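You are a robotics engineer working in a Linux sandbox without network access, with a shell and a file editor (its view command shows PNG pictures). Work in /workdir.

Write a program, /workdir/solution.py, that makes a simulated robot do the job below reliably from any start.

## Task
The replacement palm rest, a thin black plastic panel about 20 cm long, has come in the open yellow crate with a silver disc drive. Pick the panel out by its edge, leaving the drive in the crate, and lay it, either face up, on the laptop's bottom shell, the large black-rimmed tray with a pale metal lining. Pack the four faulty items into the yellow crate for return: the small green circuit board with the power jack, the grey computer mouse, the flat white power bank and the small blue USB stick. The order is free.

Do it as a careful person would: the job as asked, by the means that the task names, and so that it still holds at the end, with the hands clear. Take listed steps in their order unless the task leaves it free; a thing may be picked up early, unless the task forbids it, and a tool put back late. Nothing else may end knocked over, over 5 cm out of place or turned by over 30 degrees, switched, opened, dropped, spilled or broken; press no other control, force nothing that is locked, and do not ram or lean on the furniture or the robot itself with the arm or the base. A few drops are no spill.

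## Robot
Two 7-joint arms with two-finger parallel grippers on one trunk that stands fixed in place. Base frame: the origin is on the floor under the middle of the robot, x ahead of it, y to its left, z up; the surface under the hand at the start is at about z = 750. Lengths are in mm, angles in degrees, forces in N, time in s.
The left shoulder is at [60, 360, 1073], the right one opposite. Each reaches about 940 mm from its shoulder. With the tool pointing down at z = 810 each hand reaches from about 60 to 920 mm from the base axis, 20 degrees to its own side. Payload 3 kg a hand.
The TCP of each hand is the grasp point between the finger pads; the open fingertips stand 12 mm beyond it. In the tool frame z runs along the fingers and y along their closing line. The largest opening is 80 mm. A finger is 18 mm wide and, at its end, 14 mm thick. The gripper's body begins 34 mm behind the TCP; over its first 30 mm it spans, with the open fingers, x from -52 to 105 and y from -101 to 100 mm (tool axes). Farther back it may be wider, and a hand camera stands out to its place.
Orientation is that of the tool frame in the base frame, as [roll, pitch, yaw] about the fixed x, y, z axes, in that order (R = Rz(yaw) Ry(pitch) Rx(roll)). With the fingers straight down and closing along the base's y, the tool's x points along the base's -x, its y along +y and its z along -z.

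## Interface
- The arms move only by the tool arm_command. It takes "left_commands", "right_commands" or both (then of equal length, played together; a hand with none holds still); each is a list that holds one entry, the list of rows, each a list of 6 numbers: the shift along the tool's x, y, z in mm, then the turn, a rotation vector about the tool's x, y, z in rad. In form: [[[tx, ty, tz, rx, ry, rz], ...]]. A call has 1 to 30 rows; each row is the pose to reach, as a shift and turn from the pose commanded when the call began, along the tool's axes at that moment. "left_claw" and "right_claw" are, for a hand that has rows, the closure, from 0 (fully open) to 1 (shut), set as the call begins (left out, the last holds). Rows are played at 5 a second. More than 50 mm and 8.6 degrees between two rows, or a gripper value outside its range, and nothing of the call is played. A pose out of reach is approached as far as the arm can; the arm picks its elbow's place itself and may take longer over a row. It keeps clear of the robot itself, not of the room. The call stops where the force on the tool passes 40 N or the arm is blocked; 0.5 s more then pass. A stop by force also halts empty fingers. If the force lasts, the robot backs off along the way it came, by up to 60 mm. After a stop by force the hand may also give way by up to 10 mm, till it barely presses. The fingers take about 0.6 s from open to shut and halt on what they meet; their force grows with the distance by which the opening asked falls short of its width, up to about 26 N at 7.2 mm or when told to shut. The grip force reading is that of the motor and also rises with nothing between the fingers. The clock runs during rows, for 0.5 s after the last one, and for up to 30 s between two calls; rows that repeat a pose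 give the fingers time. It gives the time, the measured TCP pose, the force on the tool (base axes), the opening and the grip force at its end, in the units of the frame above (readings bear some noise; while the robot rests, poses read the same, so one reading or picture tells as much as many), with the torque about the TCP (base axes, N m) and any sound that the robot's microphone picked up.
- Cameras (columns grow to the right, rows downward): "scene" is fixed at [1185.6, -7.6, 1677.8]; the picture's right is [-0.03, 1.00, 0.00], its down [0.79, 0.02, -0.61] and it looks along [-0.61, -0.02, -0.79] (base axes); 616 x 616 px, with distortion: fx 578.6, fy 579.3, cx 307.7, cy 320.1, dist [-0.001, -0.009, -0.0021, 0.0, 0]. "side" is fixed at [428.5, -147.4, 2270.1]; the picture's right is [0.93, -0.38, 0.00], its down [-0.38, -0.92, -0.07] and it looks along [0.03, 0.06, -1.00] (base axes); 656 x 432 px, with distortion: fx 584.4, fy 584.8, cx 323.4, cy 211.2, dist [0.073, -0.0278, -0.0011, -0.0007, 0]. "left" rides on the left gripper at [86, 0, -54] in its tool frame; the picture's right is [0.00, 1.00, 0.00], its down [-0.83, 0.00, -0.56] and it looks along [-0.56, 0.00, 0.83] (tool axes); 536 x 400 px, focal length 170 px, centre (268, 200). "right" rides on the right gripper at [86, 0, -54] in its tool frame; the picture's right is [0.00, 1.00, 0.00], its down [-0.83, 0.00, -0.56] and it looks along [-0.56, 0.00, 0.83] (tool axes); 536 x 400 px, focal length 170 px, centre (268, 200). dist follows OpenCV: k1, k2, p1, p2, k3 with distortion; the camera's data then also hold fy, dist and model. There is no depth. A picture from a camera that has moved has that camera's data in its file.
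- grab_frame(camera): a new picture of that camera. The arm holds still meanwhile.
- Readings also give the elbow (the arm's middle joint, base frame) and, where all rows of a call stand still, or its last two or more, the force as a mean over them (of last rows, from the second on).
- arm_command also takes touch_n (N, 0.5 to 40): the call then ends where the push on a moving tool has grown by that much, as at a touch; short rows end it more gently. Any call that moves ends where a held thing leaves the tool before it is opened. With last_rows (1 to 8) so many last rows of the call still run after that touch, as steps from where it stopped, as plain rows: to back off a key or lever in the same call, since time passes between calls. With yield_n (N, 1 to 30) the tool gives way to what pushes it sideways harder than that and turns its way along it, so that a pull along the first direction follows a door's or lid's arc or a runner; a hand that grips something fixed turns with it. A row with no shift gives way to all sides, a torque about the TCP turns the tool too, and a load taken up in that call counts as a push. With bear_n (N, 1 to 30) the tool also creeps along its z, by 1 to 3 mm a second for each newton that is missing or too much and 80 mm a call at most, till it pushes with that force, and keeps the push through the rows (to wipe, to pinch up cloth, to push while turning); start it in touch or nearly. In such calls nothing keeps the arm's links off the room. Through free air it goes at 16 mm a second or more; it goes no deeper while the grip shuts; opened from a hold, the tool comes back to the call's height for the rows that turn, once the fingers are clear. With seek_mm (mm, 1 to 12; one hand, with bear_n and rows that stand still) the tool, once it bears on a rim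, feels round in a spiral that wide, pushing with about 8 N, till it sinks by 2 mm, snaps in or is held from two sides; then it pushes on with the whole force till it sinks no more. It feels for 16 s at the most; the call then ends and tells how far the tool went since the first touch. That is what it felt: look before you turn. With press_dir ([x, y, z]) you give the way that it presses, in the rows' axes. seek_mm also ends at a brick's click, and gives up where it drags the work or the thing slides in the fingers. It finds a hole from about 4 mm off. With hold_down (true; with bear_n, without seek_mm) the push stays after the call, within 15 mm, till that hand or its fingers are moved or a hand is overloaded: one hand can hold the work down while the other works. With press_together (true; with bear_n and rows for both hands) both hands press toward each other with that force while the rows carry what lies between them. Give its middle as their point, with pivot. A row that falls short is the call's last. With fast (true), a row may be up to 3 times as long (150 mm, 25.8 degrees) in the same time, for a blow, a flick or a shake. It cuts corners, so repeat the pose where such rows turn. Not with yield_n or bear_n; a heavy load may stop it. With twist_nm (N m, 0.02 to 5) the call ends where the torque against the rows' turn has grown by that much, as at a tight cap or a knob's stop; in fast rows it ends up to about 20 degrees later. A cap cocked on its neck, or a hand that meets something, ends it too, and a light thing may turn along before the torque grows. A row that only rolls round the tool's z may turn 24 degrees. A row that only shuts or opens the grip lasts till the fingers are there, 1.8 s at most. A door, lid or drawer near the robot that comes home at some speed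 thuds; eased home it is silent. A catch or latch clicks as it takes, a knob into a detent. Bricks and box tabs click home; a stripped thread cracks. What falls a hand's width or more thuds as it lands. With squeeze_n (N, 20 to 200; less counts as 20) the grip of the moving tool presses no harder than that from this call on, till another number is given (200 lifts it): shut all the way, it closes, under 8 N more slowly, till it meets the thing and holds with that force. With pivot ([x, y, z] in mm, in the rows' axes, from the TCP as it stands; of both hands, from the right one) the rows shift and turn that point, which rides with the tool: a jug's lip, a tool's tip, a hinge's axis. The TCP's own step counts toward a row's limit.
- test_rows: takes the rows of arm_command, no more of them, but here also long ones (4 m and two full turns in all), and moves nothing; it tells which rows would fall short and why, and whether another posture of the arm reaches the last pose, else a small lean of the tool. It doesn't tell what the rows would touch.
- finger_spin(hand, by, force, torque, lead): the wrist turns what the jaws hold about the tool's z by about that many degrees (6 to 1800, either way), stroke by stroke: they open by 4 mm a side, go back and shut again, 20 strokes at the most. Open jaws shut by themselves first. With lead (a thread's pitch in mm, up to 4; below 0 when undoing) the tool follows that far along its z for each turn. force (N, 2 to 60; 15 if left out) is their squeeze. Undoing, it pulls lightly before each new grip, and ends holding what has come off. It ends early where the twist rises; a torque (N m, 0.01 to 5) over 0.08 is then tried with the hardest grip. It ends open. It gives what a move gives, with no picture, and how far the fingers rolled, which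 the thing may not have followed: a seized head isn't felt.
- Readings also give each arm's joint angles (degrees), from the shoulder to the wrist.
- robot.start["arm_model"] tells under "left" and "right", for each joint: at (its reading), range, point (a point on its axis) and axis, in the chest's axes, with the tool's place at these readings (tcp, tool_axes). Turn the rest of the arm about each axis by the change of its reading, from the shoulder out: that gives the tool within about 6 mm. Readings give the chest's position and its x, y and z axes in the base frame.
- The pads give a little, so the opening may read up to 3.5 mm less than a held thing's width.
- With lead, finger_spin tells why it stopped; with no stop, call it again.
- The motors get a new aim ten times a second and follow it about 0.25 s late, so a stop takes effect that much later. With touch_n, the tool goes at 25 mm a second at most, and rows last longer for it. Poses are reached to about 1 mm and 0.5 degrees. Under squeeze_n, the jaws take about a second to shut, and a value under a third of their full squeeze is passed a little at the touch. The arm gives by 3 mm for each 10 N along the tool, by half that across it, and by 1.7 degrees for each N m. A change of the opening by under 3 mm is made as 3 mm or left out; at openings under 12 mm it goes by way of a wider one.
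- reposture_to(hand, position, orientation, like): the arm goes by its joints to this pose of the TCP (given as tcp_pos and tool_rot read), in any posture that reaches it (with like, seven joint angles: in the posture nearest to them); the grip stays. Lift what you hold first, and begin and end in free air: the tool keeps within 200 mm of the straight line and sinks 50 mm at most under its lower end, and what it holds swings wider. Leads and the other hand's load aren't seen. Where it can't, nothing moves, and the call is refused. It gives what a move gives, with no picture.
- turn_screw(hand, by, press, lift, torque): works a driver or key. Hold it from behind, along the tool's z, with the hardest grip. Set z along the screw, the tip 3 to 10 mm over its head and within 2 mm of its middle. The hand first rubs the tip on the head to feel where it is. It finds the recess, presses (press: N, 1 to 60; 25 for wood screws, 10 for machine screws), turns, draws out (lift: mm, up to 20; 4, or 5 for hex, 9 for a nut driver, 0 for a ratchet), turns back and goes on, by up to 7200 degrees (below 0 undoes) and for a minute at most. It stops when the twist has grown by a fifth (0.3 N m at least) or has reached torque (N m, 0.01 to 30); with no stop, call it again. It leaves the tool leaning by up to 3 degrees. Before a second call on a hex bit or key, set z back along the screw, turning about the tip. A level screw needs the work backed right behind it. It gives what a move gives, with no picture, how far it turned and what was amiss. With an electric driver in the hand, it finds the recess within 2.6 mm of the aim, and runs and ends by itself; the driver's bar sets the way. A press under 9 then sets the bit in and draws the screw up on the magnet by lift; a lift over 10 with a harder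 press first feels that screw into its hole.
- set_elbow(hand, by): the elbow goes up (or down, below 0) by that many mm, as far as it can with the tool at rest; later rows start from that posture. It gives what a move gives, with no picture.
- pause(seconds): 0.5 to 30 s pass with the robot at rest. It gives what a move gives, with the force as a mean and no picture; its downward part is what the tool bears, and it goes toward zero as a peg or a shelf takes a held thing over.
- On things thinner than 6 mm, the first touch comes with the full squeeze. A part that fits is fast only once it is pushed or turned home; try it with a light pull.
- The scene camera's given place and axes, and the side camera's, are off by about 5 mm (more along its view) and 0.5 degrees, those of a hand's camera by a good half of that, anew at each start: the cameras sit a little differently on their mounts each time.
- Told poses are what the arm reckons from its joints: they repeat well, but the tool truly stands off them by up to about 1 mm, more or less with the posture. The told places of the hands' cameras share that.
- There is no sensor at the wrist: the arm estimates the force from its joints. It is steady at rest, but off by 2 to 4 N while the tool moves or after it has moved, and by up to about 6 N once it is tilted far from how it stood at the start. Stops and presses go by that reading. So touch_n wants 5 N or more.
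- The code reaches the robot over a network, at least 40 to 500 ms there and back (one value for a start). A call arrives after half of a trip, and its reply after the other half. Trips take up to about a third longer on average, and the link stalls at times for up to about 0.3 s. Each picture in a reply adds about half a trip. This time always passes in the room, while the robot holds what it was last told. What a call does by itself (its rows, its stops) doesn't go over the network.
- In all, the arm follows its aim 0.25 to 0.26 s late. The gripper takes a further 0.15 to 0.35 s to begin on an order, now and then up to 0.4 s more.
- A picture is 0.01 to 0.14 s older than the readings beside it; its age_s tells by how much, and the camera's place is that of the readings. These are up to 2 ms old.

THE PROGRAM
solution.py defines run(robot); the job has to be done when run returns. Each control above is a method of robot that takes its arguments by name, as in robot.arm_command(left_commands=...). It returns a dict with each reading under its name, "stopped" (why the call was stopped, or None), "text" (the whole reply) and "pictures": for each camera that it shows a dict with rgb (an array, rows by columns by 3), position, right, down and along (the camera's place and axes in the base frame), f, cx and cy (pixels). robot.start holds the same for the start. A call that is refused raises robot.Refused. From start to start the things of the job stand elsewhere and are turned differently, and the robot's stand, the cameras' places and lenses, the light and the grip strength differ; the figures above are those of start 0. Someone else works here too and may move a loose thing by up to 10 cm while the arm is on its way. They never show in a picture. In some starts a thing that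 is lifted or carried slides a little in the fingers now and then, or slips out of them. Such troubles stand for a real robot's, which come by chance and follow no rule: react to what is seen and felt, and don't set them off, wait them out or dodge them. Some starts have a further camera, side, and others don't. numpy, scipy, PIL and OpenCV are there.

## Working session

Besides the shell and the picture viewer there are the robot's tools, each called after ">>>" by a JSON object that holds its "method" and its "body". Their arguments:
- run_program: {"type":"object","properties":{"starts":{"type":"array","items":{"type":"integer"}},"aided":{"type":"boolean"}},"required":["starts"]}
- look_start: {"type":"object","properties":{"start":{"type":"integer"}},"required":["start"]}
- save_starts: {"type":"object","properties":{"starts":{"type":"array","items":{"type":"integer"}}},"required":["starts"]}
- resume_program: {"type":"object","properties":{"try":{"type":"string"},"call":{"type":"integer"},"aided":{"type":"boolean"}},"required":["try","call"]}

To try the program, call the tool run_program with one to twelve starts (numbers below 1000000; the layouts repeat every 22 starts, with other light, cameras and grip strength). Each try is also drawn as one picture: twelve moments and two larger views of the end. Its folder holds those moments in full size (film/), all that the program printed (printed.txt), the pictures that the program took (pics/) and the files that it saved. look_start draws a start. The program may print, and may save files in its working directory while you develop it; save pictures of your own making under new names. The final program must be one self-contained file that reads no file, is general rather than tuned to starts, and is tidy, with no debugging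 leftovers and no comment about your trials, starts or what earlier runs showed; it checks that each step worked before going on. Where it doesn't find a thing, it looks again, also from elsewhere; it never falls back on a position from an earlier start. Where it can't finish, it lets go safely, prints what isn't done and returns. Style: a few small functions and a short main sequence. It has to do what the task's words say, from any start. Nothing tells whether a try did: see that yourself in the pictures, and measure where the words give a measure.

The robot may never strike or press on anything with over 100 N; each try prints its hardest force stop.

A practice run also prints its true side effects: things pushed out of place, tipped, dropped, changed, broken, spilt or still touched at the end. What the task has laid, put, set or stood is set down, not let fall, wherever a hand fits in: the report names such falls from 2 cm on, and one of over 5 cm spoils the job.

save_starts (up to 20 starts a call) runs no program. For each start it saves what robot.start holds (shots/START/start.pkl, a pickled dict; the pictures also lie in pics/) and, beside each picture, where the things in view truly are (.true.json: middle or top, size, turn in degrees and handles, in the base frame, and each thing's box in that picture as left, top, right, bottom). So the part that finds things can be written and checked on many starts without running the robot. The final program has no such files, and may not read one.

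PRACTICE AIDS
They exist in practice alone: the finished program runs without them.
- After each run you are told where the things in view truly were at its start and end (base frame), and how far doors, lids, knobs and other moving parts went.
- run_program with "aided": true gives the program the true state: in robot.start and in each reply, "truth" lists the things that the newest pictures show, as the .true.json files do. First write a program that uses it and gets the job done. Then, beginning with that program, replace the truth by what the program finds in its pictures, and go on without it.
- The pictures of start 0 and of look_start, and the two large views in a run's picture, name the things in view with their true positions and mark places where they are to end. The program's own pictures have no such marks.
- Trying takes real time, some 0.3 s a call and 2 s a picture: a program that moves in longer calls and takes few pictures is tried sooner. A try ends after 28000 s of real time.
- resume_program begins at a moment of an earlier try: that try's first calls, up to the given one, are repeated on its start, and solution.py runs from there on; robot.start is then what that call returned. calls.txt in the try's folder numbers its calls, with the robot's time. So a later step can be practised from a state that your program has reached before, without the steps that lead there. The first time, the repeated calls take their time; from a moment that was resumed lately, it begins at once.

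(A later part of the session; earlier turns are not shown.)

```bash
cd /workdir; grep -n "EDGES" solution.py | cut -c1-200; sed -n 140,520p solution.py
```

```text
199:PANEL_LIP_EDGES = np.array([[[85, 94.5, 12], [-45, 94.5, 12]], [[-77.5, 30, 12], [-77.5, -100, 12]]])
297:    return np.vstack([ends, PANEL_LIP_EDGES]) if facing else ends
772:EDGES = spin(Z, 90.0 * np.arange(4)) @ shift([PANEL_X, PANEL_Y] * 2)
773:EDGES = np.concatenate([EDGES, EDGES @ shift(z=PANEL_THICK) @ spin(X, 180)])
790:    return crate @ spin(Z, wall) @ foot @ inv(EDGES[edge])
805:    edges = inv(crate) @ panel @ EDGES
830:    grips = EDGES[edge.astype(int)] @ shift(-depth, along, PANEL_THICK / 2) @ spin(Z, angle) @ spin(Y, -90) @ spin(Z, roll)
859:    far = (EDGES[:4, :3, 0] @ grip[:3, 2]).argmax()
861:    depth, held = 2 * (PANEL_X, PANEL_Y)[far % 2], inv(EDGES[far + face.astype(int)]) @ grip
    mount = np.array([(inner[0] - inner[1]) * (106 - forward) / 340,
                      28.5 - (np.mean(top) - 199.5) * (97 - forward) / 170, forward, 0, 0, (top[0] - top[1]) / 3])
    return mount if np.all(abs(mount) < [10, 10, 18, 1, 1, 1.2]) else np.zeros(6)


class View:
    """A picture from a hand camera, with its place and its colours relative to the white bench mat, or to that in some shade."""

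    def __init__(self, picture, mount, shade=1):
        self.focal, self.centre = picture['f'], np.array([picture['cx'], picture['cy']]) - 0.5
        axes = np.column_stack([picture[k] for k in ('right', 'down', 'along')])
        self.pose = pose(picture['position'], axes) @ nudge(mount)
        self.eye = self.pose[:3, 3]
        rgb = np.asarray(picture['rgb'], np.float32)
        self.clear = np.ones(rgb.shape[:2], np.float32)
        self.clear[314:] = self.clear[238:, 140:212] = self.clear[238:, 324:396] = 0
        self.clear[270:, 70:212] = self.clear[270:, 324:466] = 0
        flat = (grid(*map(np.arange, rgb.shape[:2]))[..., ::-1] - self.centre) / self.focal
        self.rays = np.dstack([flat, np.ones(rgb.shape[:2])]) @ self.pose[:3, :3].T
        self.ground = self.eye + self.rays * (TABLE - self.eye[2]) / np.minimum(self.rays[..., 2:], -1e-3)
        on_bench = (abs(self.ground[..., 0] - 650) < 450) & (abs(self.ground[..., 1]) < 600) & (self.clear > 0)
        pale = rgb[on_bench & (rgb.min(2) > 0.7 * rgb.max(2))]
        low, high = np.percentile(pale.sum(1), [60, 92])
        self.rgb = rgb / np.float32(shade * pale[(pale.sum(1) >= low) & (pale.sum(1) <= high)].mean(0))
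        self.hue, self.sat, self.light = cv2.split(cv2.cvtColor(cv2.GaussianBlur(self.rgb, None, 0.6), cv2.COLOR_RGB2HSV))
        self.yellow = (abs(self.hue - 45) < 9) & (self.sat > 0.4) & (self.light > 0.15)
        self.dark = (self.light < 0.42) & (self.sat * self.light < 0.08)
        self.black = (self.light < 0.7) & (self.sat * self.light < 0.08) & (ndimage.gaussian_filter(self.rgb @ [0, 1, -1], 1) < 0.015)
        self.grey = (self.light < 0.85) & (self.sat < 0.35) | self.dark
        rimmed = ndimage.binary_fill_holes(cv2.morphologyEx(self.dark.astype(np.uint8), cv2.MORPH_CLOSE, np.ones((13, 13))))
        self.framed = rimmed & (self.sat < 0.2) | self.dark

    def project(self, points):
        local = (points - self.eye) @ self.pose[:3, :3]
        return self.centre + self.focal * local[..., :2] / np.maximum(local[..., 2:], 1e-3)

    def sample(self, image, points):
        pixels = np.clip(self.project(points), -9, 9999).astype(np.float32)
        rows = pixels.reshape(len(pixels), -1, 2)
        values = cv2.remap(np.asarray(image, np.float32), rows, None, cv2.INTER_LINEAR)
        return values.reshape(pixels.shape[:-1] + image.shape[2:])


# ---------------------------------------------------------------- finding the crate and the panel

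# Crate axes: x across, y toward the back wall, origin under its middle on the bench.
CRATE_X, CRATE_Y, CRATE_RIM, CRATE_FRONT, CRATE_FLOOR = 75.0, 117.5, 125.0, 66.0, 4.0
CRATE_CORNERS = np.vstack([grid([-71.5, 71.5], [-115, 115], [0]).reshape(-1, 3),
                           grid([-73.5, 73.5], [-116.3, 116.3], [CRATE_RIM]).reshape(-1, 3)])
CRATE_INSIDE = 70.5
CRATE_SHADE = np.array([0.86, 0.84, 0.8])
CRATE_WALLS = [([CRATE_INSIDE, -CRATE_Y, 0], [CRATE_X, CRATE_Y, CRATE_RIM]), ([-CRATE_INSIDE, -CRATE_Y, 0], [-CRATE_X, CRATE_Y, CRATE_RIM]),
               ([-CRATE_X, 109, 0], [CRATE_X, CRATE_Y, CRATE_RIM]), ([-CRATE_X, -CRATE_Y, 0], [CRATE_X, -113, CRATE_FRONT + 8])]
# Panel axes: origin in the middle of the plain face; the other face has lips along -x and +y.
PANEL_X, PANEL_Y, PANEL_THICK, PANEL_LIP = 88.5, 101.3, 9.0, 13.0
PANEL_OUTLINE = np.array([[PANEL_X, -PANEL_Y], [PANEL_X, PANEL_Y], [-46, PANEL_Y], [-PANEL_X, 70], [-PANEL_X, -PANEL_Y]])
PANEL_CORNERS = np.vstack([np.c_[PANEL_OUTLINE, [0] * 5], np.c_[PANEL_OUTLINE, [PANEL_THICK] + [PANEL_LIP] * 4]])
PANEL = [block([-PANEL_X, -PANEL_Y, 0], [PANEL_X, 70, PANEL_THICK]), block([-46, 70, 0], [PANEL_X, PANEL_Y, PANEL_THICK]),
         block([-67, 70, 0], [-46, 86, PANEL_THICK])]
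PANEL_LIP_EDGES = np.array([[[85, 94.5, 12], [-45, 94.5, 12]], [[-77.5, 30, 12], [-77.5, -100, 12]]])
PANEL_WINDOW = np.array([[37, -35, 5], [37, 13, 5], [-27, 13, 5], [-27, -35, 5]])[[[0, 1], [1, 2], [2, 3], [3, 0]]]


def border(start, end, outward, count, width=0):
    """Points along an edge, each with the way out of the body and the width of a strip of other colour inside it."""
    return np.c_[np.linspace(start, end, count), np.tile([*unit(np.array(outward, float)), width], (count, 1))]


def crate_depth(crate, view):
    """For each pixel, the depth at which its ray first meets a wall of the crate."""
    start, rays = apply(inv(crate), view.eye), view.rays @ crate[:3, :3]
    depth = np.full(rays.shape[:2], 1e4)
    for axis, place, top in ((0, -CRATE_X, CRATE_RIM), (0, CRATE_X, CRATE_RIM), (1, CRATE_Y, CRATE_RIM), (1, -CRATE_Y, CRATE_FRONT)):
        far = (place - start[axis]) / (rays[..., axis] + 1e-9)
        hit = start + far[..., None] * rays
        meets = (far > 0) & (abs(hit[..., 1 - axis]) < (CRATE_Y, CRATE_X)[axis]) & (abs(hit[..., 2] - top / 2) < top / 2)
        depth = np.where(meets, np.minimum(far, depth), depth)
    return depth


def border_scores(views, layers, borders, places, turns, reach):
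    """For many poses, how well a body's colour lies just inside its borders and the background just outside."""
    axes = turns.as_matrix().transpose(0, 2, 1)
    inner, outer = (places[:, None] + (borders[:, :3] + borders[:, 3:6] * step) @ axes for step in (-reach - borders[:, 6:], reach))
    scores = 0
    for view, layer in zip(views, layers):
        body, _, gap, depth = view.sample(layer, inner).transpose(2, 0, 1)
        seen = (inner - view.eye) @ view.pose[:3, 2] < depth
        scores = scores + (seen * (body * view.sample(layer[..., 1], outer) - gap)).mean(1) / len(views)
    lowest = (places[:, 2:] + axes[..., 2] @ borders[:, :3].T).min(1)
    return scores - 0.01 * np.maximum(TABLE - 2 - lowest, 0)


def likely_poses(views, layers, borders, poses, spread, tribes=6, start=1.0):
    """Breed the best of many guessed poses, in several tribes; gives each tribe's best, the very best first."""
    random, layers = np.random.default_rng(0), [np.float32(layer) for layer in layers]
    places, turns = poses[:, :3, 3], Rotation.from_matrix(poses[:, :3, :3])
    for scale in np.geomspace(start, 0.12, int(12 * start)):
        scores = border_scores(views, layers, borders, places, turns, 2 + 22 * scale).reshape(tribes, -1)
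        best = np.argsort(-scores)[:, :int(5 + 20 * scale)] + np.arange(tribes)[:, None] * scores.shape[1]
        found = [pose(places[i], turns[i].as_matrix()) for i in best[np.argsort(-scores.max(1)), 0]]
        parents = best[:, np.arange(250) % best.shape[1]].ravel()
        steps = random.normal(size=(tribes, 250, 6)) * spread * scale
        steps[:, :best.shape[1]] = 0
        steps = steps.reshape(-1, 6)
        places, turns = places[parents] + steps[:, :3], Rotation.from_rotvec(steps[:, 3:], degrees=True) * turns[parents]
    return found


def silhouette(view, corners):
    """The edges that bound a convex body in a view, as pairs of corners."""
    hull = cv2.convexHull(view.project(corners).astype(np.float32), returnPoints=False)[:, 0]
    return np.c_[hull, np.roll(hull, -1)]


def edge_steps(view, image, ends, reach):
    """Along straight edges: points, their normals in the picture, and how far off and how strongly the image changes."""
    share = (np.arange(14)[:, None] + 0.5) / 14
    points = (ends[:, :1] * (1 - share) + ends[:, 1:] * share).reshape(-1, 3)
    side = np.repeat(view.project(ends[:, 1]) - view.project(ends[:, 0]), 14, 0)
    normals = unit(side @ [[0, -1], [1, 0]] + 1e-9)
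    steps = np.arange(-reach - 1, reach + 1.1, 0.25)
    probes = (view.project(points)[:, None] + steps[:, None] * normals[:, None]).astype(np.float32)
    values = cv2.remap(image, probes, None, cv2.INTER_LINEAR)
    change = norm(values[:, 8:, 1:] - values[:, :-8, 1:], axis=2)
    peak = np.maximum(change - 0.7 * change.max(1, keepdims=True), 0) + 1e-9
    strength = np.clip(change.max(1) / 0.2 - 0.3, 0, 1) * (values[..., 0].min(1) > 0.9)
    return points, normals, peak @ steps[4:-4] / peak.sum(1), strength * np.minimum(norm(side, axis=1) / 70, 1)


def fit_edges(views, images, depths, edges, T, free):
    """Move a body until its edges lie on those in the images; gives the pose and how much edge then fits per view."""
    moves = np.eye(6)[free]
    for reach in (4, 3, 2, 2, 1.5, 1.5):
        slopes, gaps, weights, nudged = [], [], [], [T @ nudge(move) @ inv(T) for move in moves]
        for view, image, depth in zip(views, images, depths):
            points, normals, gap, strength = edge_steps(view, image, apply(T, edges(view, T)), reach)
            shifts = view.project(np.array([apply(N, points) for N in nudged])) - view.project(points)
            slopes.append((shifts * normals).sum(2).T)
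            gaps.append(gap)
            weights.append(strength * ((points - view.eye) @ view.pose[:3, 2] < view.sample(depth, points)))
        slope, gap, weight = map(np.concatenate, (slopes, gaps, weights))
        weight = weight / (1 + (gap / reach) ** 2) ** 2
        T = T @ nudge(np.linalg.solve(slope.T * weight @ slope + 0.05 * np.eye(len(free)), slope.T * weight @ gap) @ moves)
    return T, weight.sum() / len(views)


def crate_edges(view, T):
    ends = CRATE_CORNERS[silhouette(view, apply(T, CRATE_CORNERS))]
    in_front = np.all(ends[..., 1] < 0, 1)
    ends[in_front & np.all(ends[..., 2] > 0, 1)] *= [0.8, 1, CRATE_FRONT / CRATE_RIM]
    return ends[~in_front | np.any(ends[..., 2] > 0, 1)]


def panel_edges(window, view, T):
    ends = np.vstack([PANEL_CORNERS[silhouette(view, apply(T, PANEL_CORNERS))], *window[:, None]])
    facing = unit(apply(inv(T), view.eye))[2] > 0.4
    return np.vstack([ends, PANEL_LIP_EDGES]) if facing else ends


def fit_crate(views, guess):
    images = [np.dstack([view.clear, 1.5 * np.clip((view.rgb[..., 1] - view.rgb[..., 2]) / view.light.clip(0.1), 0, 0.6)]) for view in views]
    depths = [1e4 * cv2.erode(np.float32(~view.framed), np.ones((5, 5))) for view in views]
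    return fit_edges(views, images, depths, crate_edges, guess, [0, 1, 5])


def find_crate(views):
    """The pose and support of the open box whose outline parts yellow from the background in all views."""
    borders = [border([-50, 116, 125], [50, 116, 125], Y + Z, 6), border([-50, 115, 0], [50, 115, 0], Y - Z, 4),
               border([-50, -115, 66], [50, -115, 66], Z - Y, 6)]
    for s in (-1, 1):
        borders += [border([73 * s, -95, 125], [73 * s, 95, 125], s * X + Z, 9), border([72 * s, -95, 0], [72 * s, 95, 0], s * X - Z, 5),
                    border([72 * s, 115, 25], [72 * s, 115, 100], s * X + Y, 3), border([72 * s, -115, 20], [72 * s, -115, 55], s * X - Y, 2)]
    layers = [np.dstack([view.yellow, ~(view.yellow | view.dark), 0.3 * ~(view.yellow | view.framed), 1e4 * view.clear]) * view.clear[..., None] for view in views]
    random = np.random.default_rng(0)
    poses = pose(random.uniform([200, -400, TABLE], [750, 400, TABLE], (9000, 3)), turn(Z, random.uniform(0, 360, 9000)))
    guesses = likely_poses(views, layers, np.vstack(borders), poses, [14, 14, 0, 0, 0, 10])
    return max((fit_crate(views, guess @ spin(Z, half)) for guess in guesses[:3] for half in (0, 180)), key=lambda fit: fit[1])


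def gap_to_crate(crate, panels):
    return abs(clearance(panels, PANEL, [block(low, high, crate) for low, high in CRATE_WALLS]))


def resting_poses(crate, count=60000):
    """Random poses of the panel: lying on the crate's rim, or standing on an edge and leaning on a wall."""
    random = np.random.default_rng(0)
    flat = random.random(count) < 0.05
    tilt, quarter = np.where(flat, 0, random.uniform(35, 90, count)), random.integers(4, size=count)
    yaw = np.where(flat, random.uniform(0, 360, count), 90 * random.integers(4, size=count) + random.normal(0, 12, count))
    turns = Rotation.from_euler('ZXZ', np.c_[yaw, tilt, 90 * quarter], degrees=True)
    turns = turns * Rotation.from_euler('x', 180 * random.integers(2, size=count), degrees=True)
    height = np.where(flat, CRATE_RIM + 2, np.where(quarter % 2, PANEL_X, PANEL_Y) * np.sin(np.radians(tilt)) + 4)
    places = np.c_[random.uniform(-140, 140, count), random.uniform(-160, 160, count), height]
    poses = crate @ pose(places, turns.as_matrix())
    return poses[np.sort(np.argsort(gap_to_crate(crate, poses))[:count // 4])]


def fit_panel(views, layers, poses, window, merit):
    """From many guesses, the pose and support of the thin plate whose outline parts black from the background in all views."""
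    borders = np.vstack([border([88, -82, 5], [88, 82, 5], X, 9), border([-70, -101, 5], [70, -101, 5], -Y, 8),
                         border([-40, 101, 5], [70, 101, 5], Y, 7, 7), border([-88, -82, 5], [-88, 60, 5], -X, 8, 10),
                         border([-75, 80, 5], [-58, 92, 5], Y - X, 2, 8), *(border(A, B, np.cross(Z, B - A), 6)[1:-1] for A, B in window)])
    images, depths = [np.dstack([view.clear, np.sqrt(view.rgb)]) for view in views], [np.float32(layer[..., 3]) for layer in layers]
    edges = functools.partial(panel_edges, window)
    guesses = likely_poses(views, layers, borders, poses, [8, 8, 6, 5, 5, 7])
    fits = [fit_edges(views, images, depths, edges, guess, range(6)) for guess in guesses]
    for _ in range(2):
        best = max(fits, key=merit)[0]
        twins = np.array([best @ pose(5 * Z) @ spin(Z, yaw) @ spin(X, flip) @ pose(-5 * Z) for yaw in (0, 90, 180, 270) for flip in (0, 180)])
        bred = likely_poses(views, layers, borders, twins, [6, 6, 6, 3, 3, 3], 8, 0.5)
        fits += [fit_edges(views, images, depths, edges, guess, range(6)) for guess in [*twins, *bred, *best @ shift([-8, 8, 0, 0], [0, 0, -8, 8])]]
    return max(fits, key=merit)


def find_panel(views, crate):
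    """The pose and support of the panel on, in or at the crate."""
    def merit(fit):
        lowest = apply(fit[0], PANEL_CORNERS)[:, 2].min() - TABLE
        return fit[1] - 0.7 * np.clip(min(abs(lowest - 2), abs(lowest - CRATE_RIM)) - 5, 0, 15) - np.clip(gap_to_crate(crate, fit[0][None])[0] - 8, 0, 15)

    layers = [np.dstack([0.4 * view.framed + 0.6 * view.dark, ~view.framed, 0.5 * ~(view.framed | view.grey), crate_depth(crate, view)])
              * view.clear[..., None] for view in views]
    panel, support = fit_panel(views, layers, resting_poses(crate), PANEL_WINDOW[:0], merit)
    middle = apply(panel, 4.5 * Z)
    if abs(panel[2, 2]) > 0.996 and abs(middle[2] - TABLE - CRATE_RIM - 4.5) < 7:
        level = Rotation.align_vectors([np.sign(panel[2, 2]) * Z], [panel[:3, 2]])[0].as_matrix() @ panel[:3, :3]
        panel = pose([*middle[:2], TABLE + CRATE_RIM + 4.5], level) @ pose(-4.5 * Z)
    return panel, support


def find_fallen_panel(views, crate, spot):
    """The pose and support of the panel that lies near a spot, flat or tilted on other things."""
    random = np.random.default_rng(0)
    places = random.uniform([-60, -60, TABLE], [60, 60, TABLE + 90], (12000, 3)) + [*spot, 0]
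    angles = np.c_[random.uniform(0, 360, 12000), random.normal(0, 18, (12000, 2)) + random.integers(2, size=(12000, 1)) * [0, 180]]
    layers = [np.dstack([view.black, ~view.black, 0.5 * ~view.black, crate_depth(crate, view)]) * view.clear[..., None] for view in views]
    return fit_panel(views, layers, pose(places, Rotation.from_euler('ZYX', angles, degrees=True).as_matrix()), PANEL_WINDOW, lambda fit: fit[1])

# ---------------------------------------------------------------- finding flat things

@dataclass(frozen=True)
class Shape:
    """A thing as seen from above: a rounded rectangle (x along its length) at some level, and its colour."""
    name: str
    length: float
    width: float
    height: float
    radius: float
    level: float
    sure: float
    colour: object
    plug: float = 0

    def solid(self, place):
        reach = self.length / 2 + self.plug
        return block([-reach, -self.width / 2, 0], [reach, self.width / 2, self.height], place)


STICK = Shape('USB stick', 46, 18, 9, 3, 8, 0.47, lambda v: (abs(v.hue - 222) < 20) & (v.sat > 0.18), plug=12)
BOARD = Shape('circuit board', 60, 40, 15, 2, 11, 0.35, lambda v: (abs(v.hue - 145) < 35) & (v.sat > 0.18))
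BANK = Shape('power bank', 140, 68, 16, 9, 12, 0.7, lambda v: (v.sat < 0.07) * np.clip(v.light * 4 - 2.2, 0, 1))
MOUSE = Shape('mouse', 110, 60, 38, 28, 16, 0.33, lambda v: (abs(v.hue - 205) < 40) & (abs(v.sat - 0.08) < 0.06) & (abs(v.light - 0.66) < 0.24))
SHELL = Shape('shell', 335, 235, 35, 4, 33, 0.4, lambda v: (v.sat < 0.25) & (v.light < 0.9) & (v.dark | (abs(v.hue - 65) < 30) & (v.sat > 0.05)))
DRIVE = Shape('drive', 128, 126, 13, 1, 13, 0.3, lambda v: ~v.dark & ~v.yellow)
PALM_REST = Shape('panel', 202, 177, 9, 6, 9, 0.4, lambda v: v.black)
ITEMS = (STICK, BOARD, BANK, MOUSE)
ON_ITS_SIDE = {STICK: replace(STICK, width=9, height=18, level=14), MOUSE: replace(MOUSE, width=34, height=62, radius=16, level=30)}


def plane_maps(views, shape, cells):
    """On a plane's cells: edge directions (as doubled angles, so that their sign drops out) and the shape's colour."""
    sums, weight, size = 0, 1e-3, norm(cells[1, 0] - cells[0, 0])
    for view in views:
        rgb = cv2.GaussianBlur(view.sample(np.sqrt(view.rgb), cells), None, max(1.5 / size, 0.6))
        down, across = np.gradient(rgb, size, axis=(0, 1))
        doubled = np.dstack([(down ** 2 - across ** 2).sum(2), 2 * (down * across).sum(2)])
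        power = (down ** 2 + across ** 2).sum(2)
        clear = cv2.erode(view.sample(view.clear, cells), np.ones((5, 5)))
        rays = cells - view.eye
        trust = clear * (abs(unit(rays) @ unit(np.cross(cells[1, 0] - cells[0, 0], cells[0, 1] - cells[0, 0]))) * 400 / norm(rays, axis=2)) ** 3
        faint = 0.002 if shape is BANK else 0.012
        sums = sums + trust[..., None] * np.dstack([doubled / (power + faint ** 2)[..., None], view.sample(shape.colour(view), cells)])
        weight = weight + trust
    return np.float32(sums / weight[..., None])


def templates(shape, angle, size):
    """The shape, turned by angle, on cells of the given size: its outline's doubled normals, and its area."""
    half = int(np.hypot(shape.length, shape.width) / 2 / size) + 3
    local = size * grid(*[np.arange(-half, half + 1)] * 2) @ turn(Z, angle)[:2, :2]
    beyond = abs(local) - [shape.length / 2 - shape.radius, shape.width / 2 - shape.radius]
    distance = norm(beyond.clip(0), axis=2) + beyond.max(2).clip(None, 0) - shape.radius
    down, across = np.gradient(distance, size)
    line, area = np.exp(-0.5 * (distance / max(0.6 * size, 1.2)) ** 2), distance < -2
    return np.float32(np.dstack([down ** 2 - across ** 2, 2 * down * across]) * (line / line.sum())[..., None]), np.float32(area / area.sum())


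def match_shape(views, shape, plane, span, size, angles, allowed=None):
    """The best place for the shape within span of a plane's origin; gives its pose on the plane and a score up to 1."""
    margin = int(np.hypot(shape.length, shape.width) / 2 / size) + 3
    axes = [size * np.arange(-int(half / size) - margin, int(half / size) + margin + 1) for half in span]
    cells = grid(*axes, [0])[:, :, 0]
    maps = plane_maps(views, shape, apply(plane, cells + shape.level * Z))
    cells, best = cells[margin:-margin, margin:-margin], (None, -1)
    mask = 1 if allowed is None else allowed(apply(plane, cells))
    for angle in angles:
        line, area = templates(shape, angle, size)
        edge = cv2.matchTemplate(np.ascontiguousarray(maps[..., :2]), line, cv2.TM_CCORR)
        score = mask * edge.clip(0) * cv2.matchTemplate(np.ascontiguousarray(maps[..., 2]), area, cv2.TM_CCORR).clip(0, 0.8) / 0.8
        if score.max() > best[1]:
            best = plane @ pose(cells[np.unravel_index(score.argmax(), score.shape)], turn(Z, angle)), score.max()
    return best


def find_shape(views, shape, plane, span, allowed=None, angles=range(0, 180, 5)):
    rough, _ = match_shape(views, shape, plane, span, 2.0 if shape.length < 100 else 3.0, angles, allowed)
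    return match_shape(views, shape, rough, (8, 8), 1.0, np.arange(-5, 5.1, 1))


def find_lying(views, shape, plane, span, allowed=None):
    """The likeliest place of a thing that lies flat or on its side; with the score and the shape that it has there."""
    lies = [shape, ON_ITS_SIDE[shape]] if shape in ON_ITS_SIDE else [shape]
    find = find_flat_panel if shape is PALM_REST else find_shape
    return max(((*find(views, lie, plane, span, allowed), lie) for lie in lies), key=lambda found: found[1])


def find_flat_panel(views, shape, plane, span, allowed):
    """The best place near a plane's origin, on the bench or on the shell, for a black frame with a window; and its score."""
    best, around = (None, -1), 3 * grid(*[np.arange(-50, 51)] * 2)
    cells = grid(*[np.arange(-half - 150, half + 151, 3) for half in span], [0])[:, :, 0]
    for floor in (plane, shift(z=29) @ plane):
        black = np.ascontiguousarray(plane_maps(views, shape, apply(floor, cells + shape.level * Z))[..., 2])
        places = cells[50:-50, 50:-50]
        for angle in range(0, 180, 3):
            local = abs(around @ turn(Z, angle)[:2, :2])
            window, hole, plate, edge, margin = (np.all(local < half, 2) for half in ([21, 28], [27, 35], [96, 83], [102, 89], [114, 101]))
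            within, frame, outside = (cv2.matchTemplate(black, np.float32(part / part.sum()), cv2.TM_CCORR) for part in (window, plate & ~hole, margin & ~edge))
            score = allowed(apply(floor, places)) * frame ** 3 * (1 - 0.5 * within) * (1 - 0.5 * outside)
            if score.max() > best[1]:
                best = floor @ pose(places[np.unravel_index(score.argmax(), score.shape)], turn(Z, angle)), score.max()
    return best

# ---------------------------------------------------------------- the arms

DOWN = spin(Y, 180)  # fingers down, closing along y, the camera toward -x
BENCH = block([-400, -1500, 600], [1500, 1500, TABLE])
LINK = [block([-55] * 3, [55] * 3)]
CLEAR, HOVER, HIGH, WRIST_REACH = 920, 980, 1120, 685


def hand(opening):
    """The gripper, its camera and the wrist as blocks in the tool's frame."""
    parts = [block([-22, -102, -60], [22, 102, -34]), block([-31, -102, -100], [31, 102, -50]), block([-45, -45, -290], [45, 45, -105]),
             block([-52, -20, -87], [0, 20, -45]), block([75, -20, -100], [110, 20, -50]),
             block([0, -15, -105], [52, 15, -83]), block([52, -15, -105], [75, 15, -75])]
    for side in (-1, 1):
        parts += [block([-9, side * opening / 2, -8], [9, side * (opening / 2 + 15), 12]),
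                  block([-10, side * (opening / 2 + 4), -34], [10, side * (opening / 2 + 27), -8])]
    return parts


class Chain:
    """The kinematics of one arm."""

    def __init__(self, start, name):
        model, chest = start['arm_model'][name], pose(start['chest position'], np.transpose(start['chest axes']))
        self.zero, (self.low, self.high) = np.array(model['at']), np.transpose(model['range'])
        self.points, self.axes = apply(chest, model['point']), unit(model['axis'] @ chest[:3, :3].T)
        self.tool = chest @ pose(model['tcp'], np.transpose(model['tool_axes']))
        self.side = side = np.sign(self.points[0, 1])
        self.robot = [block([-220, -30, 700], [-160, 40, 2000]), block([-20, -side * 290, 700], [130, -side * 430, 1000]),
                      block([-40, -side * 250, 1000], [160, -side * 470, 1450]), block([160, -side * 450, 1220], [450, -side * 700, 1600])]
        self.pedestal = block([-20, side * 280, 700], [140, side * 440, 1150])

    def forward(self, joints):
        """The tool's pose, and a point on each joint's axis and that axis."""
        links = pose(self.points) @ spin(self.axes, joints - self.zero) @ pose(-self.points)
        for j in range(1, 7):
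            links[..., j, :, :] = links[..., j - 1, :, :] @ links[..., j, :, :]
        points, axes = ((links[..., :3, :3] @ vectors[..., None])[..., 0] for vectors in (self.points, self.axes))
```

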